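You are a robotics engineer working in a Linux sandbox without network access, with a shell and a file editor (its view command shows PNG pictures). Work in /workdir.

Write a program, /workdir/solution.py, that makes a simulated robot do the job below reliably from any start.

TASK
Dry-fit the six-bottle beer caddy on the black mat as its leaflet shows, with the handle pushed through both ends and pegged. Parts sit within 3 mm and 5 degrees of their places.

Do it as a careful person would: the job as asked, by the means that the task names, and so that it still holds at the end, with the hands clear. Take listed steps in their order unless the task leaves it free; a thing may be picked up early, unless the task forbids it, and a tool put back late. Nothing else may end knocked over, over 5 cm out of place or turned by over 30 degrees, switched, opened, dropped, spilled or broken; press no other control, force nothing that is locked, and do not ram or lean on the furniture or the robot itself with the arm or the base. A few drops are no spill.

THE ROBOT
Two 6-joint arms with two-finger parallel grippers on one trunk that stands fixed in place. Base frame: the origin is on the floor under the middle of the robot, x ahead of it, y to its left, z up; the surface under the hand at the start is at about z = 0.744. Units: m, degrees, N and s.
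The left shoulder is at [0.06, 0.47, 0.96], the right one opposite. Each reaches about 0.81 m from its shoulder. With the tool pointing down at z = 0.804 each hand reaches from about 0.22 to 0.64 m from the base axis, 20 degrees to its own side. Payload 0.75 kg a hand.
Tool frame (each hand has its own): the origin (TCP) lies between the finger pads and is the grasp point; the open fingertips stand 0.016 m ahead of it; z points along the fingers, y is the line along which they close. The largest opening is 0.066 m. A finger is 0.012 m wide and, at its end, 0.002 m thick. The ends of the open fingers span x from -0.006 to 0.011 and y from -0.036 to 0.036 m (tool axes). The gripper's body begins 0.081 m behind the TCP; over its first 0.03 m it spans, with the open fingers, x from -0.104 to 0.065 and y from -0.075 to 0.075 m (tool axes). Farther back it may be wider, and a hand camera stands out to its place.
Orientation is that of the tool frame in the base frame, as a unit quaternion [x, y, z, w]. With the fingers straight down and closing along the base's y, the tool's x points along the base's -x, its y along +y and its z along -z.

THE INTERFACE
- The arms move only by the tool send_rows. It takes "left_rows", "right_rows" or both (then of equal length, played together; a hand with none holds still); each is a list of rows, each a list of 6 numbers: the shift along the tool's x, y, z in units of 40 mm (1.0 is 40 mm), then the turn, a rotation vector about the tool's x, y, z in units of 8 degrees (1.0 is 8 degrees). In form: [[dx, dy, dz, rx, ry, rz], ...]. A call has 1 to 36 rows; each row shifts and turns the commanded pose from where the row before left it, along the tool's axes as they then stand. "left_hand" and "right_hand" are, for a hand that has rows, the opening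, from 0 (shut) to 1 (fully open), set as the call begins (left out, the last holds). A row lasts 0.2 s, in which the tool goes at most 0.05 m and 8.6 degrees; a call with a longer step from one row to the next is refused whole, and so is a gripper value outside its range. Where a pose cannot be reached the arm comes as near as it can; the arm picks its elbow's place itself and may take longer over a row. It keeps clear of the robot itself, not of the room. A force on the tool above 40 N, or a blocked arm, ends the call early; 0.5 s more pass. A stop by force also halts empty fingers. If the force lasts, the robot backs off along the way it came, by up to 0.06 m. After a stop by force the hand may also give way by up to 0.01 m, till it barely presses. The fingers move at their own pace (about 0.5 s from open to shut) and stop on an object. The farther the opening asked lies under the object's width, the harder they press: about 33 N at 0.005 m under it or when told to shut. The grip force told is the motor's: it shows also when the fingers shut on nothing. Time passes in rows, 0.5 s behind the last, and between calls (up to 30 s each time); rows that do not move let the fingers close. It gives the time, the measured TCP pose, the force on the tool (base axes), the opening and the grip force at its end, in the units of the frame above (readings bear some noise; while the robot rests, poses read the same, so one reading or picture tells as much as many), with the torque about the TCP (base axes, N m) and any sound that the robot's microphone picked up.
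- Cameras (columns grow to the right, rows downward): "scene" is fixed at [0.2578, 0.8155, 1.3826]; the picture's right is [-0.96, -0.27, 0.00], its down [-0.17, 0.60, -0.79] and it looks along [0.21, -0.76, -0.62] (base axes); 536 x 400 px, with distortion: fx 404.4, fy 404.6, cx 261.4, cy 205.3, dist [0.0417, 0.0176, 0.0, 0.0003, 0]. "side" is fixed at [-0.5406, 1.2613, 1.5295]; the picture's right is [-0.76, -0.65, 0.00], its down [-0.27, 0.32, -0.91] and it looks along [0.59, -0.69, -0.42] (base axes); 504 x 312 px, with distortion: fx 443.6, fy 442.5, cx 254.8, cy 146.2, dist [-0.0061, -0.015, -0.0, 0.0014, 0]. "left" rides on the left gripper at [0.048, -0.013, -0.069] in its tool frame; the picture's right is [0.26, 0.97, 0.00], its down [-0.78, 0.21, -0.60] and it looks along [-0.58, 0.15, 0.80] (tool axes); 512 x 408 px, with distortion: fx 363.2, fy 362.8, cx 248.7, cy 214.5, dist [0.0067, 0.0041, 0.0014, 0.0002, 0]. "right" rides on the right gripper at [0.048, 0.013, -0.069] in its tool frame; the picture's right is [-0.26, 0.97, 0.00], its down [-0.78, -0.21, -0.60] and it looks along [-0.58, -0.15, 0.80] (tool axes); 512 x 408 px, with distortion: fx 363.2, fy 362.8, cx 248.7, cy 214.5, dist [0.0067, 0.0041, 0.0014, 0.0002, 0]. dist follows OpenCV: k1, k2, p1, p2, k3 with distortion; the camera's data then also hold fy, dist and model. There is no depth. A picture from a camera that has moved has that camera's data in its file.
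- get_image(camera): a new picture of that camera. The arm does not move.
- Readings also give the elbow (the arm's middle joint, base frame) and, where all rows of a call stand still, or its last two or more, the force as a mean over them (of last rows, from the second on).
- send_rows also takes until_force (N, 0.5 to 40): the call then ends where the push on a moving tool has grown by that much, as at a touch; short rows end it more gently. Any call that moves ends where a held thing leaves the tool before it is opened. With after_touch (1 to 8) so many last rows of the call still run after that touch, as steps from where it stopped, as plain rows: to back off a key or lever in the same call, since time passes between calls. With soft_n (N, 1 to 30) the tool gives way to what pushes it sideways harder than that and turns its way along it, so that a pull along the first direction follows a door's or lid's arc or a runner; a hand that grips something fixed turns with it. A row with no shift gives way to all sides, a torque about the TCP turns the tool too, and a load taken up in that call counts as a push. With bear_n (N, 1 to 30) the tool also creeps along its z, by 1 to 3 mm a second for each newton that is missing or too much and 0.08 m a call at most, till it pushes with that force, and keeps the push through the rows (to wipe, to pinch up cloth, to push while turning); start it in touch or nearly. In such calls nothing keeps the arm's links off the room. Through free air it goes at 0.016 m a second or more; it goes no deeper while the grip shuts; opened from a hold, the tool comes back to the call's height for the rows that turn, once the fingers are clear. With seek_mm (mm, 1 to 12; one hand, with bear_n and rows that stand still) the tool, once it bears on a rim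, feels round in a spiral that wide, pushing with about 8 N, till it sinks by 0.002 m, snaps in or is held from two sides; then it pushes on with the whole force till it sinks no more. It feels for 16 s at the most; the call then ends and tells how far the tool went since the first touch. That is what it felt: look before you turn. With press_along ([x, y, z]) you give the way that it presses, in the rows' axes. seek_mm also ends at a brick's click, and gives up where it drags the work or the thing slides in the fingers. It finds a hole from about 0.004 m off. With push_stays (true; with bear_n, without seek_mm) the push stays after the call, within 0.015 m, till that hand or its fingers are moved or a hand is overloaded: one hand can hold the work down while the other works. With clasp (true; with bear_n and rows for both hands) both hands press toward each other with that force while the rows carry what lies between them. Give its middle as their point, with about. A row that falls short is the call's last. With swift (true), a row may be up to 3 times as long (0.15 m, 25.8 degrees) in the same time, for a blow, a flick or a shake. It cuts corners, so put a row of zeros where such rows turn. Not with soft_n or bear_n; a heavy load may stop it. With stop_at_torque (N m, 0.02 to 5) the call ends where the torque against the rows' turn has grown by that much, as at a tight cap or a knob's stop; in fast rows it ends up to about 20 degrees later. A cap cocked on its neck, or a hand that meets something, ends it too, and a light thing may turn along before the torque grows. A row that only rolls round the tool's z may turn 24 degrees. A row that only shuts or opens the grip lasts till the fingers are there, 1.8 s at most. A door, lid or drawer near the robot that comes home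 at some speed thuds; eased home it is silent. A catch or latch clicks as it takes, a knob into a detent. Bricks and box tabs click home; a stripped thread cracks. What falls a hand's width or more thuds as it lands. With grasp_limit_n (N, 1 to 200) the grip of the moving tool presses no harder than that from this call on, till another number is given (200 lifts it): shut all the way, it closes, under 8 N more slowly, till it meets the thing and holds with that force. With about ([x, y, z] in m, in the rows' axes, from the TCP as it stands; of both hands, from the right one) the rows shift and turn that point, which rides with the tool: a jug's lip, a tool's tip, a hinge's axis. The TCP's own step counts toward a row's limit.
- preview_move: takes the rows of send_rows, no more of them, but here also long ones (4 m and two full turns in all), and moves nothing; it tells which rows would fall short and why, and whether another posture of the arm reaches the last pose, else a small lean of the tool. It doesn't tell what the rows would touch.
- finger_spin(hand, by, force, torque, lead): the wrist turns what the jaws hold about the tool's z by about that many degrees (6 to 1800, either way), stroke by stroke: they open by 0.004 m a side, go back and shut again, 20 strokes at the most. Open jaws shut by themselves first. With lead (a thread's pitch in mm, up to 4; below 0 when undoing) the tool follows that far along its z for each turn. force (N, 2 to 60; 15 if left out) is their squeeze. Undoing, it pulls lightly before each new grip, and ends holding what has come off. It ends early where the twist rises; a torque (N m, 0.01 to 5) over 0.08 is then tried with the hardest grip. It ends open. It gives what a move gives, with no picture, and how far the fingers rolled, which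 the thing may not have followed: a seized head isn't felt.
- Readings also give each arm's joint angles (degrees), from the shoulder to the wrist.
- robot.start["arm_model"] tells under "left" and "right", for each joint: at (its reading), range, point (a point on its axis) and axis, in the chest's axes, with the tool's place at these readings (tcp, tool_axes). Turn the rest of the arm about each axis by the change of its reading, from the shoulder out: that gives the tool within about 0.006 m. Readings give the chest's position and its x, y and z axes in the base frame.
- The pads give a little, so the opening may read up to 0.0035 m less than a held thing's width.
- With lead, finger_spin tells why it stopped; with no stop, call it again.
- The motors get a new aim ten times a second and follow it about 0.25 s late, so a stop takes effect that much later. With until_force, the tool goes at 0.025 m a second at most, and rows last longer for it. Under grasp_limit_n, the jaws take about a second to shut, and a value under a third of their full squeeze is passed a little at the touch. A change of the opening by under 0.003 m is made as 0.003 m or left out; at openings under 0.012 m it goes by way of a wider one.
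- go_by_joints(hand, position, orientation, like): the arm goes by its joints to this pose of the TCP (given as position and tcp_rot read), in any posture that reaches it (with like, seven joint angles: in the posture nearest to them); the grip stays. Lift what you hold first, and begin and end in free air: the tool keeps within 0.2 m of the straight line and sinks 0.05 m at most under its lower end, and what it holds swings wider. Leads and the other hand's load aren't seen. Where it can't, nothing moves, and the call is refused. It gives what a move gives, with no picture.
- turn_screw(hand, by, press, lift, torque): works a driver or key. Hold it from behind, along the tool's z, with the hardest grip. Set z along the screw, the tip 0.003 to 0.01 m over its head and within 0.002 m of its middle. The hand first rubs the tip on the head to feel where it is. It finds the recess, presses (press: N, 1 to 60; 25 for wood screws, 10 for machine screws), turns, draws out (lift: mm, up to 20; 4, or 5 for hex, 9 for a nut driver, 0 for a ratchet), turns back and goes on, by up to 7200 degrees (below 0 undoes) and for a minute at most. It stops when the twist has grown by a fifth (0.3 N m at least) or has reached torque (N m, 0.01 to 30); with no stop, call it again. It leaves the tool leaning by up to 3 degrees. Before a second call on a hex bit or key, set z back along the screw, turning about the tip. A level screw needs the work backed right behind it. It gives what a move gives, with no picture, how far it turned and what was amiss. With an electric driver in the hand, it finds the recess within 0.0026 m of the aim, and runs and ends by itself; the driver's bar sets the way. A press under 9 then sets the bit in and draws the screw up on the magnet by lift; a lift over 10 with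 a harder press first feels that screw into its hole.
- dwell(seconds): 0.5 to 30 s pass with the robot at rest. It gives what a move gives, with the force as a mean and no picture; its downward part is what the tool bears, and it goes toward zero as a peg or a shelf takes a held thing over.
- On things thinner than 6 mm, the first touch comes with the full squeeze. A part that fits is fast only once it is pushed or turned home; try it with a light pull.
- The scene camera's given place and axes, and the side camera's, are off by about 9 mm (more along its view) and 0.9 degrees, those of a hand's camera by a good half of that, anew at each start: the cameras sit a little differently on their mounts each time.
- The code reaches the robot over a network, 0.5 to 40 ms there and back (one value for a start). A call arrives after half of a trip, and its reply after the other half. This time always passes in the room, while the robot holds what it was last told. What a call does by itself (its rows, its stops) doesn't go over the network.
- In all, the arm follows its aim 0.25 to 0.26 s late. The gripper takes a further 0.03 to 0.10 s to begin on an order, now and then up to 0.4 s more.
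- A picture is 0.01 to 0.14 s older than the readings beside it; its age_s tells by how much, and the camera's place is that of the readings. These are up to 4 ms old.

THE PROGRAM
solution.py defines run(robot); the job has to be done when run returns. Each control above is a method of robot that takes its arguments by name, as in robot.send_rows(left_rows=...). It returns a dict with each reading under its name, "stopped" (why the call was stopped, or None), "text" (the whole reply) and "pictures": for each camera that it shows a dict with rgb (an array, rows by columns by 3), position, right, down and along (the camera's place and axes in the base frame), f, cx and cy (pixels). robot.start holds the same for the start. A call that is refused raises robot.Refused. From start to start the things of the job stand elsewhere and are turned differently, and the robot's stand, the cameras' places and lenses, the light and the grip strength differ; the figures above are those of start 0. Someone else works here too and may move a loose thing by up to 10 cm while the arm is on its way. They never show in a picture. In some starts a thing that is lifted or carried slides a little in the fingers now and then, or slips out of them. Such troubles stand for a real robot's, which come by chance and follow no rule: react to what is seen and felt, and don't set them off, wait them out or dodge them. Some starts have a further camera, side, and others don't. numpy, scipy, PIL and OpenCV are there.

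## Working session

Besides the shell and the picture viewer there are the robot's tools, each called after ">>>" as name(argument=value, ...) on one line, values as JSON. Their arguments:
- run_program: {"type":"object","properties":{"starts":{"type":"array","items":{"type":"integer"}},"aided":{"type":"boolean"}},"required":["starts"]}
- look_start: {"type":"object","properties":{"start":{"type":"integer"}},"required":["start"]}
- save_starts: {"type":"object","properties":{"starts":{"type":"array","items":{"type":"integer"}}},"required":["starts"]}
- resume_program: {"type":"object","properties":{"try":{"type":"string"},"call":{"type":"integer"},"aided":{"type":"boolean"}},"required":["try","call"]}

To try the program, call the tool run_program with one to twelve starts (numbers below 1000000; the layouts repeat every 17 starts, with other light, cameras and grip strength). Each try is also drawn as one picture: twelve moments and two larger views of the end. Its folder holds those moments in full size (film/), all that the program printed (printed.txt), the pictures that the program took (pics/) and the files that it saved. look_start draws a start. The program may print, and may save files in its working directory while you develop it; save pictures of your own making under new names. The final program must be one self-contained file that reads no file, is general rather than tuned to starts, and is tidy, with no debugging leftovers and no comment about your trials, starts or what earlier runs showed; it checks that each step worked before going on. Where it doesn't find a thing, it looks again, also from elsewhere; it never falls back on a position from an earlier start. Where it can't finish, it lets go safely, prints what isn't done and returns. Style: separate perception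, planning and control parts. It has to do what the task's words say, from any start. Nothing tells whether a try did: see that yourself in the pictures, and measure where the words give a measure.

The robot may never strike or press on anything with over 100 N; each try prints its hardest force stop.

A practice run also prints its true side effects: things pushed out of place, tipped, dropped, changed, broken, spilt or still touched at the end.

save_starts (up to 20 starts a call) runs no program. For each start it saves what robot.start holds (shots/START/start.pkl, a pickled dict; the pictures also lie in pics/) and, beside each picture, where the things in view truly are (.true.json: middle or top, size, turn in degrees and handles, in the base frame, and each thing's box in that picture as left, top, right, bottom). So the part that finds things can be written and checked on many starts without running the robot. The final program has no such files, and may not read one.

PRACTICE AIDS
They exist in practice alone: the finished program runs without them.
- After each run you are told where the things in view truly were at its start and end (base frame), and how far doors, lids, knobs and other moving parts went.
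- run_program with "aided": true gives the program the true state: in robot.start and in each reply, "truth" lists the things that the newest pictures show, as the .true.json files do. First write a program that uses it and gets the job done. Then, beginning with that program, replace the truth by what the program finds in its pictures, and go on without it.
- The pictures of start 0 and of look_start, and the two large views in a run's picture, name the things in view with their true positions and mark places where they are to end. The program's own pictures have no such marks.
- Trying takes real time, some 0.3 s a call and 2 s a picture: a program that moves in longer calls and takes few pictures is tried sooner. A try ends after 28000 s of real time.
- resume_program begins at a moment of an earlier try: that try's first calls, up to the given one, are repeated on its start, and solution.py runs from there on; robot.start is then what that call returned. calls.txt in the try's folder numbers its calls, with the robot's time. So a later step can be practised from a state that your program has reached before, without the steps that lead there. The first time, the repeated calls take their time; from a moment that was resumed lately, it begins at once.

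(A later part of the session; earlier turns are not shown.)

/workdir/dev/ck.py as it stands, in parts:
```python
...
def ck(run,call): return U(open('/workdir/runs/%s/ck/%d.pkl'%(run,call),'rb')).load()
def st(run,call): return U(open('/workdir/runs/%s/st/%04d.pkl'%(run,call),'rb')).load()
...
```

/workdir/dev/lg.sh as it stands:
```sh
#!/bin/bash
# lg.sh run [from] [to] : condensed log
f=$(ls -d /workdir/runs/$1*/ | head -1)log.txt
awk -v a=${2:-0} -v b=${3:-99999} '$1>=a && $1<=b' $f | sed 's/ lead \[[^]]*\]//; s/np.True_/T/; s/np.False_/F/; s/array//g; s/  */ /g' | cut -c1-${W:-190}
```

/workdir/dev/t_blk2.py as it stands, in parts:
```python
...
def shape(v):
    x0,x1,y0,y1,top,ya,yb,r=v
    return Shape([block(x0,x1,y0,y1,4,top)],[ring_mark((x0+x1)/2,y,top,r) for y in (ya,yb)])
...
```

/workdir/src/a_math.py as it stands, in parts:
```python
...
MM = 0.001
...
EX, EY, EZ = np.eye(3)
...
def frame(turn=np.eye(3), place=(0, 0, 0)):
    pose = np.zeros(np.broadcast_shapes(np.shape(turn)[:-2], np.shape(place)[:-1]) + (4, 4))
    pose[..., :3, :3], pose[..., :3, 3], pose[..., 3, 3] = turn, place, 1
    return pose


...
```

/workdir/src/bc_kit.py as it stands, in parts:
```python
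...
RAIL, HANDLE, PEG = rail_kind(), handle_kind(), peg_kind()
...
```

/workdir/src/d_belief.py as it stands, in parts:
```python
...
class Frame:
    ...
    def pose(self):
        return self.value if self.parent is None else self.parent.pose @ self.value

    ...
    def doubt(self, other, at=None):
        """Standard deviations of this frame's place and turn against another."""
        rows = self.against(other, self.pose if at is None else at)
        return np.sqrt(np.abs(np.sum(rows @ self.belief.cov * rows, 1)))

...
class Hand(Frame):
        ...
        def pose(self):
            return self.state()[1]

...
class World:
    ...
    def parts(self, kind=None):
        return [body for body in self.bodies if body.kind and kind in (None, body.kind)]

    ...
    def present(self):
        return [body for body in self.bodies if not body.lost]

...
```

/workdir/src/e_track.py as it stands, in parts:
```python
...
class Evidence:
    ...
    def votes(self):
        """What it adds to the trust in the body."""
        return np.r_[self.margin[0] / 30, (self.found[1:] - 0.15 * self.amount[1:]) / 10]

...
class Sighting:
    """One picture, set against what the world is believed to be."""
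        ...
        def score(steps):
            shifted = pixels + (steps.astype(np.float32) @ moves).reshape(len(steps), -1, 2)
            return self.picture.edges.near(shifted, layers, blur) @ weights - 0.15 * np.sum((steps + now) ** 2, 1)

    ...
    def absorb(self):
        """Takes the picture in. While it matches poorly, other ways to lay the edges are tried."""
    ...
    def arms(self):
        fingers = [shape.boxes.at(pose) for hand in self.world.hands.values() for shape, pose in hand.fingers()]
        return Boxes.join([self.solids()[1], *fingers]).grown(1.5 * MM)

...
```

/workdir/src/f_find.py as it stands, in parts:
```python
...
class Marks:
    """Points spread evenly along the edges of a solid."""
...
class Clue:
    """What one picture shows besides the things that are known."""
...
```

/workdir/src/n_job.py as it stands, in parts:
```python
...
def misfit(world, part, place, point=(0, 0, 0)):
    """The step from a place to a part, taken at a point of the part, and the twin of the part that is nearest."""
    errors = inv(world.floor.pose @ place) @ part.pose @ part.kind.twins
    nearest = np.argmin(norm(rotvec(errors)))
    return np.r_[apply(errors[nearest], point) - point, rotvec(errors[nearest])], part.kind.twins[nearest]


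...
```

```bash
cd /workdir && cp -r src src_bak_ctx9 && nproc && cat dev/ck.py dev/ed.py dev/ex6.py && cat dev/trace.py
```

```text
2
exec(open('/workdir/dev/lib.py').read())
class U(pickle.Unpickler):
    def persistent_load(s,k):
        if isinstance(k,dict): return Picture(dict(k,rgb=cv2.imdecode(np.frombuffer(k['rgb'],np.uint8),1)))
        return None if k=='rec' else eval(k,globals())
    def find_class(s,m,n):
        if n.split('.')[0] in globals() and not m.startswith(('numpy','scipy')): return eval(n,globals())
        return super().find_class(m,n)
def ck(run,call): return U(open('/workdir/runs/%s/ck/%d.pkl'%(run,call),'rb')).load()
def st(run,call): return U(open('/workdir/runs/%s/st/%04d.pkl'%(run,call),'rb')).load()
def sp(v): return (np.asarray(v)/spread(1,1)).round(1)
def sub(p,*pairs):
    p='/workdir/'+p;s=open(p).read()
    for a,b in zip(pairs[::2],pairs[1::2]):
        assert a in s,(p,a)
        s=s.replace(a,b)
    open(p,'w').write(s)
def between(p,a,b,new):
    p='/workdir/'+p;s=open(p).read();i=s.index(a);j=s.index(b,i+1) if b else len(s)
    open(p,'w').write(s[:i]+new+s[j:])
def run(robot):
    cfg=eval(open('/workdir/dev/cfg').read());R=Rec(robot,cfg.get('call',0))
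    try:
        if cfg.get('run'):
            J,first=restore('/workdir/runs/%s/ck/%d.pkl'%(cfg['run'],cfg['call']));J.sightings=[]
        else: J,first=Job(R),0
        STATE['world']=J.world;steps=J.steps();persist=Job.persist
        def traced(J,*step):
            k=next((k for k,s in enumerate(steps) if s is not None and len(s)==len(step) and all(a is b or a==b if not isinstance(a,np.ndarray) else a is b for a,b in zip(s[:4],step))),None)
            if k is not None: checkpoint((J,k),'%d %s'%(k,step[1].name if len(step)>1 else step[0].__name__))
            return persist(J,*step)
        Job.persist=traced;Job.steps=lambda J:steps[first:cfg.get('until',99)]
        J.run()
        for p in J.world.fitted(): say('END',nm(p),sp(gap(p.place,p.value) if p.kind is not FLOOR else gap(J.world.mat.pose@ON_MAT,p.pose)),'trust %s'%p.trust)
    except Exception: traceback.print_exc()
    print('calls',R.n,'wait %.0f total %.0f'%(R.wait,time.time()-T0))
# ---- development tracing (appended to solution.py for practice runs only)
import time,pickle,os,traceback,functools,sys
np.set_printoptions(precision=2,suppress=True,linewidth=200)
LOG=open('log.txt','w');T0=time.time();STATE={'depth':0,'pic':0}
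def say(*a): print('%4d %5.0f '%(STATE['rec'].n if 'rec' in STATE else 0,time.time()-T0)+'  '*STATE['depth']+' '.join(map(str,a)),file=LOG,flush=True)
class Rec:
    def __init__(s,robot,n=0): s.robot=robot;s.start=robot.start;s.Refused=robot.Refused;s.n=n;s.wait=0;s.last=robot.start;STATE['rec']=s
    def __getattr__(s,n):
        if n.startswith('__'): raise AttributeError(n)
        def f(**k):
            t=time.time();r=getattr(s.robot,n)(**k);s.wait+=time.time()-t;s.n+=1
            if n!='get_image':
                s.last=r
                odd=[l for l in r['text'].split('\n') if l.strip() and not l.startswith(('clock','left_','right_','chest')) and 'joints allow' not in l and 'stops so far' not in l]
                if odd or r['stopped']: say('TEXT',odd,r['stopped'])
            return r
        return f
    def __reduce__(s): return (int,())
def nm(b): return b.name if isinstance(b,Hand) else b.kind.name.replace(' ','_')+str(STATE['world'].parts(b.kind).index(b)) if getattr(b,'kind',None) else 'fix'
def sp(v): return (np.asarray(v)/spread(1,1)).round(1)
def wrap(cls,name,before=None,after=None):
    f=getattr(cls,name)
    @functools.wraps(f)
    def g(self,*a,**k):
        if before: say(name,before(self,*a,**k));STATE['depth']+=1
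        try: r=f(self,*a,**k)
        except Trouble as e: say(name,'TROUBLE',e);raise
        finally:
            if before: STATE['depth']-=1
        if after:
            m=after(self,r,*a,**k)
            if m is not None: say(name+' ->',m)
        return r
    setattr(cls,name,g)
def overlay(S,label):
    W=S.world;st=S.stretches(W.present()+list(W.hands.values()));s=2
    im=cv2.resize(S.picture.rgb[...,::-1].astype(np.uint8),None,fx=s,fy=s,interpolation=cv2.INTER_CUBIC)
    for i in range(len(st.pixel)):
        t=st.normal[i,::-1]*[1,-1]*st.length[i]*0.2
        a,b=[tuple(np.round((((st.pixel[i]+k*t)+0.5)*s-0.5)*16).astype(int)) for k in(1,-1)]
        cv2.line(im,a,b,(0,255,0),1,cv2.LINE_AA,4)
    cv2.putText(im,label,(4,30),0,1,(0,255,255),2);os.makedirs('ov',exist_ok=True);cv2.imwrite('ov/%s.jpg'%label,im)
def ev(S): return ' '.join('%s %d/%.2f%s'%(nm(b),e.amount[0],e.support[0],'!' if e.against else '') for b,e in S.evidence.items() if e.amount[0]>60 and b.kind)
def after_look(c,S,name,*a):
    overlay(S,'%04d_%s'%(STATE['rec'].n,name));W=c.world;held=[W.held(h) for h in W.hands.values() if W.held(h)]
    return name+' '+ev(S)+''.join(' | inhand %s'%inhand(p) for p in held)
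def inhand(p):
    G=inv(p.value);return '%s'%sp(gap(STATE.get('grip',G)@frame(place=PAD),G@frame(place=PAD)))
def hdesc(h,pose):
    T=pose@h.grip;return '%s c%s tilt %.0f head %.0f q%s cost %.1f'%(h.hand.name,(apply(h.grip,PAD)/MM).round(0),np.arccos(-T[2,2])/DEG,np.arctan2(T[1,2],T[0,2])/DEG,(h.hand.linkage.joints(T)/DEG).round(0),h.cost)
def st_arm(d,pose=None):
    n=d.hand.name;r=STATE['rec'].last;e='' if pose is None else 'err %s %.1f'%(((d.hand.pose[:3,3]-pose[:3,3])/MM).round(1),norm(gap(pose,d.hand.pose)[3:])/DEG)
    return '%s %s lead %s F %s w %.1f'%(n,e,((d.linkage.joints(d.aim)-d.hand.parent.read)/DEG),np.round(r[n+'_contact_force']),r[n+'_gripper_width']*1000)
wrap(Crew,'look',None,after_look)
wrap(Sighting,'regain',None,lambda S,r,b,*a:(overlay(S,'%04d_regain'%STATE['rec'].n),nm(b),r)[1:])
wrap(Drive,'travel',None,lambda d,r,space,c,*a:'%d corners q%s '%(len(c),(c[-1]/DEG).round(0))+st_arm(d,d.linkage.tool(c[-1])))
wrap(Drive,'glide',None,lambda d,r,poses,*a,**k:st_arm(d,poses[-1]))
wrap(Drive,'settle',lambda d,pose,at,tol,*a:sp(gap(np.eye(4),inv(at)@pose@inv(d.hand.pose)@at)),lambda d,r,pose,at,tol,*a:(sp(gap(np.eye(4),inv(at)@pose@inv(d.hand.pose)@at))))
wrap(Drive,'grip',None,lambda d,r,*a,**k:st_arm(d))
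def _take(H,h): STATE['grip']=h.grip;return nm(H.part)+' '+hdesc(h,H.part.pose)
wrap(Handling,'take',_take,lambda H,r,h:r and inhand(H.part))
def _fit(H,h): STATE['grip']=h.twin@STATE.get('grip',h.grip);return nm(H.part)+' fitting %.1f '%h.fitting.cost+hdesc(h,h.fitting.outline()[-1]@h.twin)
wrap(Handling,'fit',_fit,lambda H,r,h:(sp(gap(H.place,H.part.value)),'floor',sp(gap(H.world.mat.pose@ON_MAT,H.world.floor.pose))))
wrap(Handling,'line_up',lambda H,f,s:'',lambda H,r,f,s:'doubt %.2f'%H.question(f,s).doubt())
wrap(Handling,'stroke',lambda H,f,s:'',lambda H,r,f,s:r)
wrap(Handling,'remainder',None,lambda H,r,f,s:'%.1f of %.1f astray %.1f off %s'%(r[0]/MM,s.slack/MM,r[1]/MM,sp(gap(f.seat(s.mate)@s.path[-1],H.part.pose))))
wrap(Handling,'back_out',lambda H,f:'');wrap(Handling,'put_down',lambda H:'');wrap(Handling,'approach',None,lambda H,r,h:'REPLAN' if r is None else None)
def onb(T): b=inv(STATE['world'].bench.pose)@T;return '%s x%s z%s'%((b[:3,3]/MM+[552,-2,740]).round(0),b[:3,0].round(2),b[:3,2].round(2))
wrap(Search,'seek',lambda S,p:nm(p),lambda S,r,p:(p.lost,onb(p.pose)))
wrap(Search,'sweep',lambda S,u:'%.0f'%u.odds.sum())
wrap(Crew,'inspect',lambda C,p,*a:nm(p)+' trust %s'%p.trust,lambda C,r,p,*a:'trust %s'%p.trust)
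wrap(Finder,'best',None,lambda F,r,p:'%s score %.0f wit %d %s'%(onb(r[0]),r[1],len(F.witnesses(p,r[0])[0]),[tuple(int(v[0]) for v in c.weigh(Marks(p.shape.edges,p.shape.soft,300),r[0][None],1.5,p.kind.red)) for c in F.clues]))
wrap(Job,'recover',lambda J:'');wrap(Job,'adopt',None,lambda J,r,p,pl:(nm(p),r,sp(misfit(J.world,p,pl)[0])) if norm(misfit(J.world,p,pl)[0][:3])<.1 else None)
def _slide(S,b): STATE['pre']=b.pose
_sl=Sighting.slide
def _slide(S,b):
    p=b.pose;_sl(S,b)
    if not np.array_equal(p,b.pose): say('regain slide True',nm(b),sp(gap(p,b.pose)))
Sighting.slide=_slide
wrap(Planner,'plan',None,lambda P,r:[(h.hand.name,round(float(h.cost),1)) for h in r])
wrap(Handling,'drag',lambda H,h,t:h.name,lambda H,r,h,t:('floor',sp(gap(H.world.mat.pose@ON_MAT,H.world.floor.pose))))
def _send(d,r,aims,*a,**k):
    p=d.world.held(d.hand)
    with open('joints.pkl','ab') as f: pickle.dump((STATE['rec'].n,d.hand.name,np.array([d.linkage.joints(x) for x in aims]),d.hand.parent.read,d.lead.way,d.lead.terms(d.hand.parent.read,d.lead.way),STATE['rec'].last['clock'],STATE['rec'].last[d.hand.name+'_contact_force'],sys._getframe(2).f_locals.get('free')),f)
wrap(Drive,'send',None,_send)
wrap(Lookout,'best',None,lambda L,r,*a,**k:'%s promise %.2f'%(L.hand.name,r[1]))
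def dump(obj,path,keep=None):
    os.makedirs(os.path.dirname(path),exist_ok=True)
    known={id(Hand.Joints):'Hand.Joints'}
    for k,v in list(globals().items()):
        if isinstance(v,(Kind,Shape)) and k.isupper() or isinstance(v,type) and v.__module__==Kind.__module__: known[id(v)]=k
        if isinstance(v,Kind) and k.isupper():
            known[id(v.shape)]=k+'.shape'
            for i,p in enumerate(v.places): known[id(p)]='%s.places[%d]'%(k,i)
    for i,v in enumerate(RACKS): known[id(v)]='RACKS[%d]'%i
    class P(pickle.Pickler):
        def persistent_id(s,o):
            if isinstance(o,Rec): return 'rec'
            if id(o) in known: return known[id(o)]
            if isinstance(o,Sighting): return 'None'
            if isinstance(o,Picture):
                t=o.told;rgb=o.rgb if o is keep else 0*o.rgb
                return dict(rgb=cv2.imencode('.png',rgb.astype(np.uint8))[1].tobytes(),f=o.given[0,0],fy=o.given[0,1],cx=o.given[1,0],cy=o.given[1,1],dist=o.dist,right=t[:3,0],down=t[:3,1],along=t[:3,2],position=t[:3,3])
    P(open(path,'wb')).dump(obj)
def checkpoint(obj,label):
    n=STATE['rec'].n;say('CHECKPOINT',label,n);dump(obj,'ck/%d.pkl'%n)
_look=Crew.look
def _look2(C,name,recent=None):
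    STATE['recent']=recent;return _look(C,name,recent)
Crew.look=_look2
_abs=Sighting.absorb
def _abs2(S):
    if 'world' in STATE: dump((S.world,S.name,S.picture,STATE.get('recent')),'st/%04d.pkl'%STATE['rec'].n,S.picture)
    return _abs(S)
Sighting.absorb=_abs2
def unpersist(k):
    if isinstance(k,dict): return Picture(dict(k,rgb=cv2.imdecode(np.frombuffer(k['rgb'],np.uint8),1)))
    return STATE.get('rec') if k=='rec' else eval(k,globals())
def restore(path):
    class U(pickle.Unpickler):
        def persistent_load(s,k): return unpersist(k)
    return U(open(path,'rb')).load()
```

```bash
cd /workdir && cat src/f_find.py | sed -n 1,200p
```

```text
# ---------------------------------------------------------------- perception: finding what is not where it was

class Marks:
    """Points spread evenly along the edges of a solid."""

    def __init__(self, edges, soft, count):
        lengths = norm(edges[:, 1] - edges[:, 0])
        ends = np.cumsum(lengths)
        at = (np.arange(count) + 0.5) * ends[-1] / count
        row = np.searchsorted(ends, at)
        along = unit(edges[row, 1] - edges[row, 0])
        self.point, self.step = edges[row, 1] - along * (ends[row] - at)[:, None], along * ends[-1] / count
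        self.faces, self.soft = edges[row, 2:], soft[row]
        self.inner = self.point - 2.5 * MM * self.faces.sum(1)

    def shown(self, eyes):
        """For each place of an eye, the marks that are turned toward it."""
        first, second = (eyes @ face.T > np.sum(face * self.point, 1) for face in self.faces.transpose(1, 0, 2))
        return np.where(self.soft, first != second, first | second)


class Clue:
    """What one picture shows besides the things that are known."""

    CELL, FAR = 4, 5.0

    def __init__(self, picture, eye, screens, bodies=(), table=None):
        """screens: boxes in whose outline nothing can be told; table: the pose of the table, if it is known."""
        self.picture, self.eye = picture, eye
        cells = np.dstack(np.meshgrid(*[np.arange(0, n, self.CELL) + self.CELL / 2 for n in picture.size]))
        ends = apply(eye, picture.rays(cells).reshape(-1, 3) * self.FAR)

        def depth(sets):
            shares = np.min([np.ones(len(ends)), *[boxes.entry(eye[:3, 3], ends) for boxes in sets]], 0)
            fine = np.kron(shares.reshape(cells.shape[:2]), np.ones((self.CELL, self.CELL)))
            return fine[:picture.size[1], :picture.size[0]].astype(np.float32) * self.FAR

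        solids = [(body.shape, body.pose) for body in bodies] + ([] if table is None else [(TABLE_TOP, table)])
        screened = depth([screens])
        self.depth = np.minimum(screened, depth([shape.boxes.at(pose) for shape, pose in solids]))
        unknown = ((screened > self.depth) | (screened == self.FAR)).astype(np.uint8)
        if solids:
            known = Stretches(picture, eye, solids, range(len(solids)), screens, margin=-5)
            halves = known.normal[:, ::-1] * [0.5, -0.5] * known.length[:, None]
            cv2.polylines(unknown, np.round(np.stack([known.pixel - halves, known.pixel + halves], 1)).astype(np.int32), False, 0, 3)
        self.edges, self.unknown = Edges(picture.edges.strength * unknown, picture.edges.angle), unknown > 0
        painted = depth([body.boxes.grown(2 * MM) for body in bodies if body.kind and body.kind.red])
        self.red = np.where((painted <= self.depth) & (painted < self.FAR), np.minimum(picture.redness, 0), picture.redness)

    def pixels(self, points):
        """The pixels of points in the camera's axes, their indices, and whether the points are in sight."""
        pixels = self.picture.project(points)
        u, v = np.moveaxis(np.clip(pixels + 0.5, 0, self.picture.size - 1).astype(np.int32), -1, 0)
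        clear = (points[..., 2] > 0.03) & (points[..., 2] < self.depth[v, u] * 1.02 + 4 * MM)
        return pixels, (v, u), clear & self.picture.inside(pixels)

    def score(self, marks, poses, blur, red=None):
        return np.concatenate([self.weigh(marks, some, blur, red)[0] for some in np.array_split(poses, len(poses) // 500 + 1)])

    def weigh(self, marks, poses, blur, red):
        """For each pose of a solid: how much edge (pixels) speaks for it, less what speaks against it, and how much is in sight."""
        to_camera = inv(self.eye) @ poses
        turns, places = to_camera[:, :3, :3].transpose(0, 2, 1), to_camera[:, None, :3, 3]
        shown = marks.shown(inv(to_camera)[:, :3, 3])
        points = (marks.point @ turns + places)[shown]
        pixels, index, clear = self.pixels(points)
        clear &= self.unknown[index]
        shown[shown], points, pixels = clear, points[clear], pixels[clear]
        steps = (marks.step @ turns)[shown]
        steps = (steps[:, :2] - points[:, :2] * steps[:, 2:] / points[:, 2:]) / points[:, 2:] * self.picture.focal
        values = self.edges.near(pixels, self.edges.layers(steps[:, ::-1] * [1, -1]), blur) - 0.2
        if red is not None:
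            colour = self.red[self.pixels((marks.inner @ turns + places)[shown])[1]]
            values += 0.5 * colour if red else -0.5 * np.maximum(colour, 0)
        return [np.bincount(np.nonzero(shown)[0], weights * norm(steps), len(poses)) for weights in (values, 1)]

    def guesses(self, marks, turns, red, rng):
        """Poses, with these turns up to a heading, that lay some mark on some edge and rest about on what lies behind."""
        weights = self.edges.strength ** 2 * (self.depth < self.FAR)
        if red:
            weights = weights * np.maximum(cv2.dilate(self.red, np.ones((5, 5))), 0.002)
        count = len(turns)
        v, u = np.divmod(np.searchsorted(np.cumsum(weights, dtype=float), rng.random(count) * weights.sum(dtype=float) * 0.9999), weights.shape[1])
        along = np.c_[-np.sin(self.edges.angle[v, u]), np.cos(self.edges.angle[v, u])]
        ray, beside = (self.picture.rays(np.c_[u, v] + step) @ self.eye[:3, :3].T for step in (0.0, along))
        plane, mark = np.cross(ray, beside), rng.integers(len(marks.point), size=count)
        point, step = (np.einsum("nij,nj->ni", turns, column[mark]) for column in (marks.point, marks.step))
        a, b = np.sum(plane[:, :2] * step[:, :2], 1), plane[:, 1] * step[:, 0] - plane[:, 0] * step[:, 1]
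        either = np.arccos(np.clip(-plane[:, 2] * step[:, 2] / np.maximum(np.hypot(a, b), 1e-15), -1, 1))
        swing = rz(np.where(np.hypot(a, b) > 1e-12, np.arctan2(b, a) + either * rng.choice([-1, 1], count), rng.uniform(0, 7, count)))
        rise = point[:, 2] - (turns[:, 2] @ marks.point.T).min(1) + rng.normal(0, 12 * MM, count) * (rng.random(count) < 0.4)
        places = self.eye[:3, 3] + ray * (self.depth[v, u] - rise / np.maximum(-ray[:, 2], 0.2))[:, None]
        return frame(swing @ turns, places - np.einsum("nij,nj->ni", swing, point))


class Finder:
    """Searches pictures for a part, in whatever pose it lies."""

    def __init__(self, world, sightings, refuted=()):
        """refuted: places at which the part has been looked for in vain."""
        self.world, self.rng = world, np.random.default_rng()
        bodies, bench = [body for body in world.present() if not isinstance(body.parent, Hand)], world.bench.pose
        self.ground = Boxes.join([TABLE.at(bench), *[body.boxes for body in bodies]])
        self.clues = [Clue(each.picture, bench @ each.eye, Boxes.join([each.screens, SURROUNDINGS]).at(bench), bodies, bench)
                      for each in sightings]
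        self.close = [clue for clue, each in zip(self.clues, sightings) if each.name in HANDS]
        self.refuted = refuted

    def turns(self, part, count):
        """Turns in which the part may have come to rest: as it was, on one of its sides, or leaning."""
        size = part.shape.high - part.shape.low
        sides = np.array([ry(-90 * DEG), ry(90 * DEG), rx(90 * DEG), rx(-90 * DEG), np.eye(3), rx(np.pi), part.pose[:3, :3]])
        odds = np.r_[np.repeat(1 / size, 2), np.sum(1 / size)]
        leans = self.rng.normal(0, 20 * DEG, (count, 3)) * (self.rng.random((count, 3)) < 0.25)
        return sides[self.rng.choice(7, count, p=odds / odds.sum())] @ Rotation.from_rotvec(leans).as_matrix()

    def score(self, part, marks, poses, blur):
        """What the pictures say for each pose; less if the part would float or stick in something."""
        score = sum(clue.score(marks, poses, blur, part.kind.red) for clue in self.clues)
        for place in self.refuted:
            score[norm(poses[:, :3, 3] - place) < 0.3 * part.shape.radius + 10 * MM] = 0
        rows, boxes = score > 0, part.shape.boxes
        core = [np.argmax(np.prod(boxes.halves, 1))]
        floating = np.maximum(boxes.at(poses[rows]).clearance(self.ground, 30 * MM), 0)
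        sunk = Boxes(boxes.poses[core], boxes.halves[core]).at(poses[rows]).clearance(self.ground, 0)
        score[rows] /= 1 + (floating / (12 * MM)) ** 2 + (sunk / (8 * MM)) ** 2
        return score

    def witnesses(self, part, pose):
        """The places of the hand cameras that have seen a part plainly at a pose, and how many have seen that it is not there."""
        marks, enough = Marks(part.shape.edges, part.shape.soft, 300), 400 * part.shape.radius + 25
        weighed = [(clue, *np.ravel(clue.weigh(marks, pose[None], 2.5, part.kind.red))) for clue in self.close]
        return ([clue.eye[:3, 3] for clue, score, amount in weighed if score > max(0.22 * amount * part.shape.plainness, enough)],
                sum(score < -max(0.1 * amount, enough / 2) for _, score, amount in weighed))

    def best(self, part):
        """The pose for which the pictures speak most, and by how much (pixels of edge)."""
        shape, rng = part.shape, self.rng
        marks, poses = Marks(shape.edges, shape.soft, 130), []
        for clue in self.clues:
            guesses = clue.guesses(marks, self.turns(part, 5000), part.kind.red, rng)
            poses.append(guesses[np.argsort(-clue.score(marks, guesses, 4, part.kind.red))[:150]])
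        poses = np.concatenate([*poses, part.pose[None]])
        scores = self.score(part, marks, poses, 4)
        size = shape.high - shape.low
        stride = np.r_[4 * MM + 0.06 * size, 12 * MM / np.sqrt(np.sum(size ** 2) - size ** 2)]
        for kept, blur, share in ((100, 4, 1), (70, 4, 1), (50, 4, 0.7), (30, 2.5, 0.6), (20, 2.5, 0.5), (12, 2.5, 0.3),
                                  (8, 1.5, 0.3), (6, 1.5, 0.2), (4, 1.5, 0.15), (3, 1.5, 0.1)):
            poses = poses[np.argsort(-scores)[:kept]]
            steps = rng.normal(size=(len(poses), 900 // kept, 6)) * stride * share
            steps *= (rng.random(steps.shape) < 0.45) * (np.arange(steps.shape[1]) > 0)[:, None]
            turns = Rotation.from_rotvec(steps[..., 3:].reshape(-1, 3)).as_matrix().reshape(*steps.shape[:2], 3, 3)
            heirs = poses[:, None] @ frame(turns, steps[..., :3] + shape.middle - turns @ shape.middle)
            scores = self.score(part, marks, heirs.reshape(-1, 4, 4), blur).reshape(len(poses), -1)
            poses, scores = heirs[np.arange(len(poses)), np.argmax(scores, 1)], scores.max(1)
        return poses[np.argmax(scores)], scores.max()


def bench_guesses(world):
    """For each camera, the pose of the bench that fits its picture best."""
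    solids = [(shape, np.eye(4)) for shape in (*RACKS, MAT)] + [(kind.shape, pose) for kind, pose, _ in RACKED]
    edges = np.vstack([shape.edges @ pose[:3, :3].T + np.outer([1, 1, 0, 0], pose[:3, 3]) for shape, pose in solids])
    soft, rng = np.concatenate([shape.soft for shape, _ in solids]), np.random.default_rng(0)
    marks, arms = Marks(edges, soft, 500), Boxes.join([hand.boxes() for hand in world.hands.values()])
    for name, picture in sorted(world.pictures.items(), key=lambda item: item[0] in HANDS):
        clue = Clue(picture, world.cameras[name].pose, arms)
        steps = rng.uniform([0.4, -0.3, -25 * DEG], [0.7, 0.3, 25 * DEG], (12000, 3))
        for blur, jitter in ((5, 12), (4, 6), (2.5, 3), (1.5, 1)):
            poses = frame(rz(steps[:, 2]), np.c_[steps[:, :2], np.full(len(steps), TABLE_HEIGHT)])
            order = np.argsort(-clue.score(marks, poses, blur))[:60]
            steps = np.repeat(steps[order], 20, 0) + rng.normal(size=(1200, 3)) * jitter * [MM, MM, 0.25 * DEG]
        yield poses[order[0]]


def first_sight(start):
    """The world as the first pictures show it, and the sightings of it."""
    tried = []
    for bench in bench_guesses(World(start)):
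        world = World(start)
        world.furnish(bench)
        sightings = [Sighting(world, name, world.pictures[name]) for name in sorted(world.pictures, key=HANDS.__contains__)]
        for sighting in sightings:
            if sighting.name in HANDS:
                sighting.lay([world.hands[sighting.name]])
            sighting.absorb()
        for sighting in sightings:
            sighting.assess()
        support = min(sighting.total(world.present()).support[0] for sighting in sightings if sighting.name in HANDS)
        tried.append((support, world, sightings))
        if support > 0.4:
            break
    return max(tried, key=lambda each: each[0])
```

```bash
cd /workdir && W=170 dev/lg.sh 024_start44 880 1000 | grep -v "glide\|travel\|best ->" | cut -c1-170 | head -120
```

```text
 880 1285 settle -> [-0.6 -0.1 -0.5 -0.2 -0.1 0.1]
 880 1285 line_up -> doubt 1.90
 880 1285 stroke 
 882 1292 look -> left floor0 246/-0.04! end_panel1 842/0.42 long_divider0 453/0.81 short_divider1 561/0.59 red_slat0 124/0.62 pale_slat0 300/0.52 pale_slat2 162/0.66 top
 882 1292 remainder -> 7.7 of 4.0 astray 1.3 off [ 7.7 1.1 -0.1 0.3 -0.2 -0. ]
 882 1292 stroke -> False
 883 1294 line_up 
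 884 1296 look -> left floor0 247/0.00! end_panel1 824/0.43 long_divider0 453/0.79 short_divider1 564/0.61 red_slat0 168/0.50 pale_slat0 301/0.52 pale_slat2 163/0.57 top_
 886 1299 look -> left floor0 247/-0.00! end_panel1 816/0.47 long_divider0 457/0.80 short_divider1 554/0.57 red_slat0 152/0.61 pale_slat0 302/0.52 pale_slat2 163/0.62 top
 887 1300 look -> right floor0 227/0.62 end_panel0 757/0.51 red_slat1 63/0.35 pale_slat0 60/0.43 pale_slat1 60/0.44 top_rail0 468/0.58 top_rail1 499/0.60 handle0 455/0.56
 887 1300 settle [-1.8 0.2 -0.7 0. -0.1 -0.1]
 888 1302 settle -> [-0.5 0.4 -0.3 -0.2 0.1 -0.1]
 888 1302 line_up -> doubt 1.50
 888 1302 stroke 
 890 1309 look -> left floor0 248/0.06! end_panel1 837/0.48 long_divider0 469/0.80 short_divider1 567/0.60 red_slat0 169/0.51 pale_slat0 299/0.49 pale_slat2 164/0.61 top_
 890 1309 remainder -> 3.3 of 4.0 astray 2.0 off [ 3.3 0.4 -0.9 0.1 -0.3 -0.2]
 890 1309 stroke -> True
 890 1309 stroke 
 892 1312 look -> left floor0 248/-0.03! end_panel1 873/0.48 long_divider0 470/0.81 short_divider1 567/0.60 red_slat0 134/0.70 pale_slat0 299/0.54 pale_slat2 164/0.66 top
 892 1312 remainder -> 3.0 of 5.0 astray 2.8 off [ 3. 1.2 -1.2 0.3 -0.5 -0.1]
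 892 1312 stroke -> True
 892 1312 stroke 
 894 1316 look -> left floor0 249/0.02! end_panel1 841/0.52 long_divider0 471/0.81 short_divider1 568/0.58 red_slat0 135/0.56 pale_slat0 300/0.52 pale_slat2 164/0.58 top_
 894 1316 remainder -> -5.2 of 0.9 astray 2.3 off [-5.2 0.7 -1.5 -0.2 -0.2 -0.3]
 896 1319 look -> left floor0 249/0.04! end_panel1 842/0.53 long_divider0 471/0.80 short_divider1 568/0.61 red_slat0 123/0.50 pale_slat0 300/0.51 pale_slat2 164/0.58 top_
 896 1319 remainder -> -6.0 of 0.9 astray 2.8 off [-6. 0.9 -1.9 -0.1 -0.2 -0.3]
 898 1322 look -> left floor0 249/0.05! end_panel1 843/0.50 long_divider0 471/0.82 short_divider1 568/0.59 red_slat0 135/0.59 pale_slat0 296/0.53 pale_slat2 164/0.59 top_
 898 1322 remainder -> -6.2 of 0.9 astray 3.0 off [-6.2 1.1 -2.3 0. -0.1 -0.3]
 898 1322 stroke -> True
 899 1323 grip -> right F [11. 4. 2.] w 46.0
 901 1325 look -> left floor0 249/0.03! end_panel1 835/0.53 long_divider0 462/0.81 short_divider1 568/0.58 red_slat0 123/0.52 pale_slat0 296/0.52 pale_slat2 165/0.59 top_
 901 1325 fit -> (([-4.1, 0.8, 0.5, -0. , -0.3, -0.1]), 'floor', ([ 0.1, -1.8, 0.3, 0.4, 0.3, -3.3]))
 901 1325 adopt -> ('handle0', T, ([-4.1, 0.8, 0.5, -0. , -0.3, -0.1]))
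 901 1325 CHECKPOINT 16 peg 901
 901 1326 plan -> [('left', 5.3)]
 901 1326 take peg0 left c[ 0. 0. 19.] tilt 74 head 40 q[ 29. 45. 113. -104. 67. 158.] cost 5.3
 903 1329 look -> left peg0 246/0.73
 905 1330 look -> left peg0 371/0.72
 906 1331 settle [-0.7 -0.3 -0.1 0.1 -0.1 -0.1]
 906 1331 settle -> [-0.7 -0.3 -0.1 0.1 -0.1 -0.1]
 907 1331 grip -> left F [-7. 3. 6.] w 13.2
 907 1331 take -> [ 0.9 0. 0.4 -0. 0. 0. ]
 908 1332 plan -> [('left', 3.0)]
 908 1332 fit peg0 fitting 1.0 left c[ 0. -0. 18.] tilt 75 head -64 q[ 47. 53. 39. 54. 21. -57.] cost 3.0
 911 1337 line_up 
 913 1340 look -> right floor0 510/0.63 end_panel0 596/0.52 pale_slat0 66/0.43 top_rail0 201/0.60 handle0 206/0.84 peg0 127/0.74 | inhand [ 0.5 0. 0.8 0. 0.6 -0.1]
 915 1342 look -> right floor0 510/0.65 end_panel0 528/0.52 pale_slat0 66/0.45 top_rail0 201/0.48 handle0 197/0.87 peg0 337/0.60 | inhand [ 0.3 -0.2 0.9 -0.6 1.1 1.2]
 916 1343 regain -> ('end_panel0', True)
 916 1343 regain -> ('floor0', True)
 916 1343 look -> left end_panel0 333/0.39 peg0 451/0.63 | inhand [ 0.1 -0.1 0.9 -0.5 1. 0.4]
 918 1347 look -> right end_panel0 341/0.63 handle0 230/0.58 peg0 401/0.61 | inhand [ 0.1 -0.1 0.9 -0.4 1. 0.3]
 918 1347 settle [-0.9 -1.3 1.7 0.1 0.5 0.5]
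 922 1349 settle -> [ 1.2 -1. 2.7 0.6 -0.1 0.2]
 923 1350 look -> right end_panel0 364/0.59 handle0 230/0.61 peg0 395/0.62 | inhand [ 0.1 -0.1 0.9 -0.3 0.9 0.3]
 923 1350 settle [ 0.7 -1.4 2.5 0.5 -0.2 0.1]
 927 1352 settle -> [ 0.2 0.2 -0.9 -0.1 -0.4 0.3]
 928 1352 look -> right end_panel0 397/0.59 handle0 230/0.57 peg0 400/0.66 | inhand [ 0.1 -0.1 0.9 -0.2 0.9 0.3]
 928 1352 settle [-0.6 0.1 -1.1 -0.2 -0.5 0.2]
 929 1353 settle -> [-0.3 0.2 -1.7 -0.2 -0.5 0.2]
 929 1353 line_up -> doubt 1.43
 929 1353 stroke 
 931 1357 look -> right end_panel0 369/0.62 handle0 206/0.64 peg0 350/0.72 | inhand [ 0.3 -0.1 0.1 -0.2 1. 0.3]
 931 1357 remainder -> 5.9 of 4.0 astray 1.9 off [ 1.7 0.3 5.9 0.2 -0.5 -0. ]
 931 1357 stroke -> False
 932 1359 line_up 
 933 1361 look -> right end_panel0 403/0.62 handle0 216/0.66 peg0 399/0.72 | inhand [ 0.2 -0. 0.4 -0. 0.8 0.2]
 935 1363 look -> right end_panel0 408/0.59 handle0 215/0.69 peg0 401/0.69 | inhand [ 0.2 -0. 0.4 0. 0.8 0.2]
 936 1364 regain -> ('end_panel0', True)
 936 1364 regain -> ('floor0', True)
 936 1364 look -> left end_panel0 274/0.38 peg0 481/0.63 | inhand [ 0. -0. 0.8 -0.1 0.6 0.2]
 938 1369 look -> right floor0 246/0.65 end_panel0 850/0.53 end_panel1 332/0.65 red_slat1 93/0.56 pale_slat1 80/0.30 top_rail0 133/0.59 top_rail1 271/0.45 handle0 382/0.6
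 938 1369 settle [ 2.3 0.1 -2.6 -0. -0.3 0.5]
 942 1371 settle -> [ 0.6 -0.2 0.5 -0.1 -0.2 0. ]
 943 1372 look -> right floor0 246/0.64 end_panel0 841/0.52 end_panel1 325/0.66 red_slat1 93/0.52 pale_slat1 79/0.23 pale_slat3 71/0.38 top_rail0 134/0.63 top_rail1 272/0
 943 1372 settle [ 0.7 -0.3 -0.3 -0.2 -0.3 0.2]
 944 1372 settle -> [ 0.2 -0.2 -0.5 -0.1 -0.1 0.2]
 944 1372 line_up -> doubt 1.63
 944 1372 stroke 
 946 1376 look -> right floor0 247/0.62 end_panel0 788/0.53 end_panel1 326/0.63 red_slat1 94/0.41 pale_slat1 80/0.38 pale_slat3 82/0.50 top_rail0 134/0.67 top_rail1 272/0
 946 1376 remainder -> -0.8 of 4.0 astray 1.4 off [-0.5 0.4 -0.8 -2.1 1.9 0.1]
 946 1376 stroke -> True
 946 1376 stroke 
 948 1379 look -> right floor0 246/0.63 end_panel0 800/0.54 end_panel1 317/0.64 red_slat1 94/0.47 pale_slat1 88/0.30 pale_slat3 82/0.42 top_rail0 134/0.63 top_rail1 272/0
 948 1379 remainder -> 4.5 of 3.0 astray 0.6 off [-0.1 -0.1 4.4 -1. 0.3 0.3]
 950 1382 look -> right floor0 270/0.64 end_panel0 791/0.54 end_panel1 307/0.64 red_slat1 93/0.47 pale_slat1 80/0.30 pale_slat3 71/0.43 top_rail0 134/0.66 top_rail1 272/0
 950 1382 remainder -> -0.3 of 3.0 astray 0.5 off [ 0.4 0.1 -0.3 -1.2 1. 0.2]
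 950 1382 stroke -> True
 950 1382 stroke 
 952 1384 look -> right floor0 317/0.63 end_panel0 748/0.51 end_panel1 307/0.63 red_slat1 93/0.44 pale_slat1 80/0.36 pale_slat3 82/0.47 top_rail0 134/0.62 top_rail1 272/0
 952 1384 remainder -> -3.7 of 4.0 astray 0.4 off [ 0.1 0.6 -3.7 -0.4 0.4 0.2]
 952 1384 stroke -> True
 953 1385 grip -> left F [ 10. -11. -9.] w 43.2
 955 1387 regain -> ('peg0', True)
 955 1387 look -> right floor0 328/0.66 end_panel0 808/0.55 end_panel1 348/0.64 red_slat1 93/0.55 pale_slat1 80/0.36 pale_slat3 82/0.39 top_rail0 134/0.65 top_rail1 272/0
 955 1387 fit -> (([-2.7, -1.1, 0.4, 1. , 0.3, -0.1]), 'floor', ([ 0.3, -2.3, 0.4, 0.4, 0.2, -3.5]))
 955 1387 inspect peg0 trust [0.5 0.5]
 957 1389 look -> right end_panel0 711/0.49 end_panel1 156/0.57 top_rail0 106/0.61 top_rail1 339/0.50 handle0 184/0.44 peg0 290/0.50
 957 1389 inspect -> trust [2.94 0.9 ]
 957 1389 adopt -> ('peg0', T, ([-0.2, 0.4, 1.6, -2.7, 2. , 0. ]))
 957 1389 CHECKPOINT 17 peg 957
 957 1390 plan -> [('left', 0.2)]
 957 1390 take peg1 left c[ 0. 0. 19.] tilt 61 head -4 q[ 33. 50. 85. -116. 28. 134.] cost 0.2
 960 1393 look -> left 
 962 1395 regain -> ('peg1', False)
 962 1395 look -> left peg1 413/0.57!
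 963 1395 settle [-0.2 -0.3 0.4 0.1 -0.2 -0.1]
 963 1395 settle -> [-0.2 -0.3 0.4 0.1 -0.2 -0.1]
 964 1396 grip -> left F [-7. 4. 6.] w 13.2
 964 1396 take -> [-0.2 -0. -0.3 0. -0. 0. ]
 965 1396 plan -> [('left', 0.1)]
 965 1396 fit peg1 fitting 0.1 left c[-0. -0. 19.] tilt 60 head -94 q[ 18. 41. 54. 60. 76. -88.] cost 0.1
 966 1399 line_up 
 969 1407 look -> right end_panel1 887/0.61 red_slat0 182/0.65 pale_slat0 134/0.61 pale_slat2 244/0.69 top_rail0 492/0.67 handle0 465/0.68 peg1 285/0.70 | inhand [-0. 0. 
 971 1409 look -> right end_panel1 886/0.61 red_slat0 183/0.70 pale_slat0 134/0.53 pale_slat2 233/0.69! top_rail0 482/0.68 handle0 444/0.72 peg1 259/0.64 | inhand [ 0.2 0
 972 1409 look -> left end_panel0 302/0.65 end_panel1 492/0.28 peg1 498/0.65 | inhand [-0.4 0. 0.9 -0. -0.7 0.1]
 972 1409 settle [-0.8 1.4 2.4 0.3 -0. 0.3]
 976 1411 settle -> [-0. -0.2 1.1 0.3 0.6 -0.1]
 977 1412 look -> right end_panel1 891/0.60 red_slat0 183/0.68 pale_slat0 135/0.48 pale_slat2 234/0.67! top_rail0 483/0.67 handle0 446/0.65 peg1 255/0.61 | inhand [-0.4 0
 977 1412 settle [ 0.1 -0.3 0.7 0.1 0.4 0. ]
 977 1412 settle -> [ 0.1 -0.3 0.7 0.1 0.4 0. ]
```

```bash
cd /workdir && cat dev/lib.py | head -60; cat > dev/t_along.py <<'E'
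exec(open('/workdir/dev/ck.py').read())
import os
run=sys.argv[1]
for call in map(int,sys.argv[2:]):
    W,name,pic,recent=st(run,call);S=Sighting(W,name,pic);H=W.parts(HANDLE)[0]
    a0=misfit(W,H,HANDLE.places[0])[0][0]/MM;d0=H.doubt(W.floor)[0]/MM
    S.absorb();a1=misfit(W,H,HANDLE.places[0])[0][0]/MM
    clue=Clue(S.picture,S.camera.pose,S.arms(),[e for e in W.present() if e is not H])
    ks=np.arange(-15,16);sc=clue.score(Marks(H.shape.edges,H.shape.soft,1200),H.pose@frame(place=np.outer(ks*MM,EX)),2.5)
    e=S.evidence[H]
    print(call,name,'along %.1f (%.1f) -> %.1f (%.1f)'%(a0,d0,a1,H.doubt(W.floor)[0]/MM),'amount',e.amount.round(0)[:2],'votes',e.votes.round(1)[:2],'best',ks[np.argmax(sc)],'gain %.0f'%(sc.max()-sc[14:17].max()),(sc-np.median(sc)).round(0)[::2])
E
python3 dev/t_along.py 024_start44 913 918 931 938 946 948 952 955 957 969 971 977 979; grep -i "handle" runs/024_start44/*.txt | head -3 | cut -c1-200
```

```text
import time,sys,json,glob,pickle,os
for f in sorted(glob.glob('/workdir/src/*.py')): exec(compile(open(f).read(),f,'exec'))
np.set_printoptions(precision=3,suppress=True,linewidth=170)
def loaddata(f):
    f=f[:-4] if f.endswith('.png') else f
    d=json.load(open(f+'.json'));d['rgb']=cv2.imread(f+'.png')[...,::-1].copy();return d
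def draw(pic,st,wt=None,s=1):
    im=cv2.resize(pic.rgb[...,::-1].astype(np.uint8),None,fx=s,fy=s,interpolation=cv2.INTER_CUBIC)
    for i in range(len(st.pixel)):
        t=st.normal[i,::-1]*[1,-1]*st.length[i]*0.3;c=(0,255,0) if wt is None or wt[i]>0.3 else (255,0,255)
        a,b=[tuple(np.round((((st.pixel[i]+k*t)+0.5)*s-0.5)*16).astype(int)) for k in(1,-1)]
        cv2.line(im,a,b,c,1,cv2.LINE_AA,4)
    return im
def wire(im,pic,cam,boxes,col=(0,255,255),s=1):
    C=np.array(np.meshgrid([-1,1],[-1,1],[-1,1],indexing='ij')).reshape(3,-1).T
    for T,h in zip(boxes.poses,boxes.halves):
        P=apply(T,C*h)
        for i in range(8):
            for b in (1,2,4):
                if i&b: continue
                L=local(cam,np.linspace(P[i],P[i|b],30));L=L[(L[:,2]>0.02)&(np.abs(L[:,:2]).max(1)<1.2*L[:,2])]
                if len(L)>1: cv2.polylines(im,[np.round((pic.project(L)+.5)*s*16-8).astype(np.int32)],False,col,1,cv2.LINE_AA,4)
    return im
def sheet(ims,cols,out):
    H=max(i.shape[0] for i in ims);W=max(i.shape[1] for i in ims);c=np.zeros((-(-len(ims)//cols)*H,cols*W,3),np.uint8)
    for k,i in enumerate(ims): c[k//cols*H:k//cols*H+i.shape[0],k%cols*W:k%cols*W+i.shape[1]]=i
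    cv2.imwrite(out,c)
def over(S,s=1,label=''):
    W=S.world;st=S.stretches(W.present()+list(W.hands.values()));im=draw(S.picture,st,None,s)
    cv2.putText(im,label,(4,20),0,.6,(0,255,255),2);return im
913 right along -4.1 (1.0) -> -4.0 (0.4) amount [206.  65.] votes [4.1 4.2] best 0 gain 0 [ -1.   6.   2.   0.  -6.   3.  10.  58.  55.  -2.  -2.   0. -12. -11.   9.  -0.]
918 right along -4.0 (0.4) -> -4.0 (0.3) amount [230.   8.] votes [2.5 0.5] best 0 gain 0 [ -8. -10. -13. -12.   1.  28.  66.  88.  88.  58.  27.  12.  -7. -16. -29. -37.]
931 right along -3.8 (1.5) -> -4.5 (0.7) amount [207.   8.] votes [2.7 0.6] best 0 gain 0 [ -2.  -7. -11. -14.  -6.  17.  54.  82.  83.  58.  33.  13.   3.  -5. -18. -23.]
938 right along -5.7 (0.7) -> -4.7 (0.4) amount [383.  55.] votes [5.1 3.8] best 0 gain 0 [  3.   3.   5.   6.   1.  -2.   6.  46.  58.  11.  -6.  -6.  -5.  -7. -10.  -8.]
946 right along -4.6 (1.5) -> -4.0 (0.3) amount [372.  53.] votes [4.8 3.2] best 0 gain 0 [  7.   2.   1.   0.  -4.  -4.   1.  49.  62.   9.  -8.  -3.  -7.  -9. -10.  -9.]
948 right along -4.0 (1.5) -> -4.7 (0.6) amount [356.  52.] votes [ 1.4 -0.4] best 7 gain 71 [  8.   0.   4.   2.   3.  -2.  -7.  -6.  -5.  -0.  41.  66.   7. -19. -22. -20.]
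952 right along -6.4 (1.6) -> -8.5 (0.8) amount [297.  47.] votes [ 1.9 -0.1] best 9 gain 71 [ 10.   9.   0.   1.   8.  -2.  -3.  -7. -12.  -4.  -8.  19.  64.  21. -19. -27.]
955 right along -8.5 (1.7) -> -8.6 (1.7) amount [348.  46.] votes [ 2.2 -0.2] best 9 gain 59 [  9.   2.   0.  -3.  -2.   9.  15.  -2.  -9.  -2.  -5.  13.  57.  25.  -4. -22.]
957 right along -8.7 (1.7) -> -8.6 (0.7) amount [185.  11.] votes [ 1.2 -0.1] best 9 gain 72 [  3.  -1.  -2.  -8.  -4.  -4.  -4.  -3.   8.  15.  33.  51.  79.  48.   8. -22.]
969 right along -8.6 (0.7) -> -8.6 (0.5) amount [465.  26.] votes [ 6.6 -0.3] best 8 gain 44 [-8. -8. -4. -4.  0.  3.  0. -3. -1.  7. 12. 32. 40. 26. 10. -0.]
971 right along -8.6 (0.5) -> -8.4 (0.4) amount [445.  24.] votes [ 6.9 -0.1] best 9 gain 33 [-17. -12. -12. -15.  -8.   2. -10.  -5.  -1.   6.  20.  22.  32.  11.   3.   1.]
977 right along -8.3 (0.4) -> -8.3 (0.3) amount [446.  26.] votes [ 5.9 -0.1] best 8 gain 32 [-21. -12.  -5.  -3.   0.   3.  -9. -15. -12.  -1.   9.  20.  25.  13.   8.   3.]
979 right along -8.3 (1.5) -> -8.0 (0.8) amount [457.  26.] votes [ 5.7 -0.1] best 11 gain 30 [-12.  -9.  -5. -11.  -5.  -1.  -4.  -3.  -1.  12.  20.  24.  28.  29.  15.   8.]
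runs/024_start44/log.txt:  62    97     look -> left floor0 1882/0.74 end_panel0 1100/0.62 short_divider0 90/0.20 top_rail0 612/0.61 top_rail1 147/0.56 handle0 63/0.89 | inhand [-1.3 -0.1  0.7 -0.4  0
runs/024_start44/log.txt:  64    99     look -> left floor0 1615/0.73 end_panel0 1069/0.60 top_rail0 612/0.60 top_rail1 147/0.55 handle0 63/0.97 | inhand [-1.3 -0.1  0.8 -0.3  0.4 -0.2]
runs/024_start44/log.txt:  87   122   look -> left floor0 189/0.59 end_panel1 1729/0.50 long_divider0 580/0.42 short_divider1 127/0.47 top_rail0 330/0.70 top_rail1 708/0.55 handle0 269/0.60 | inhand [
```

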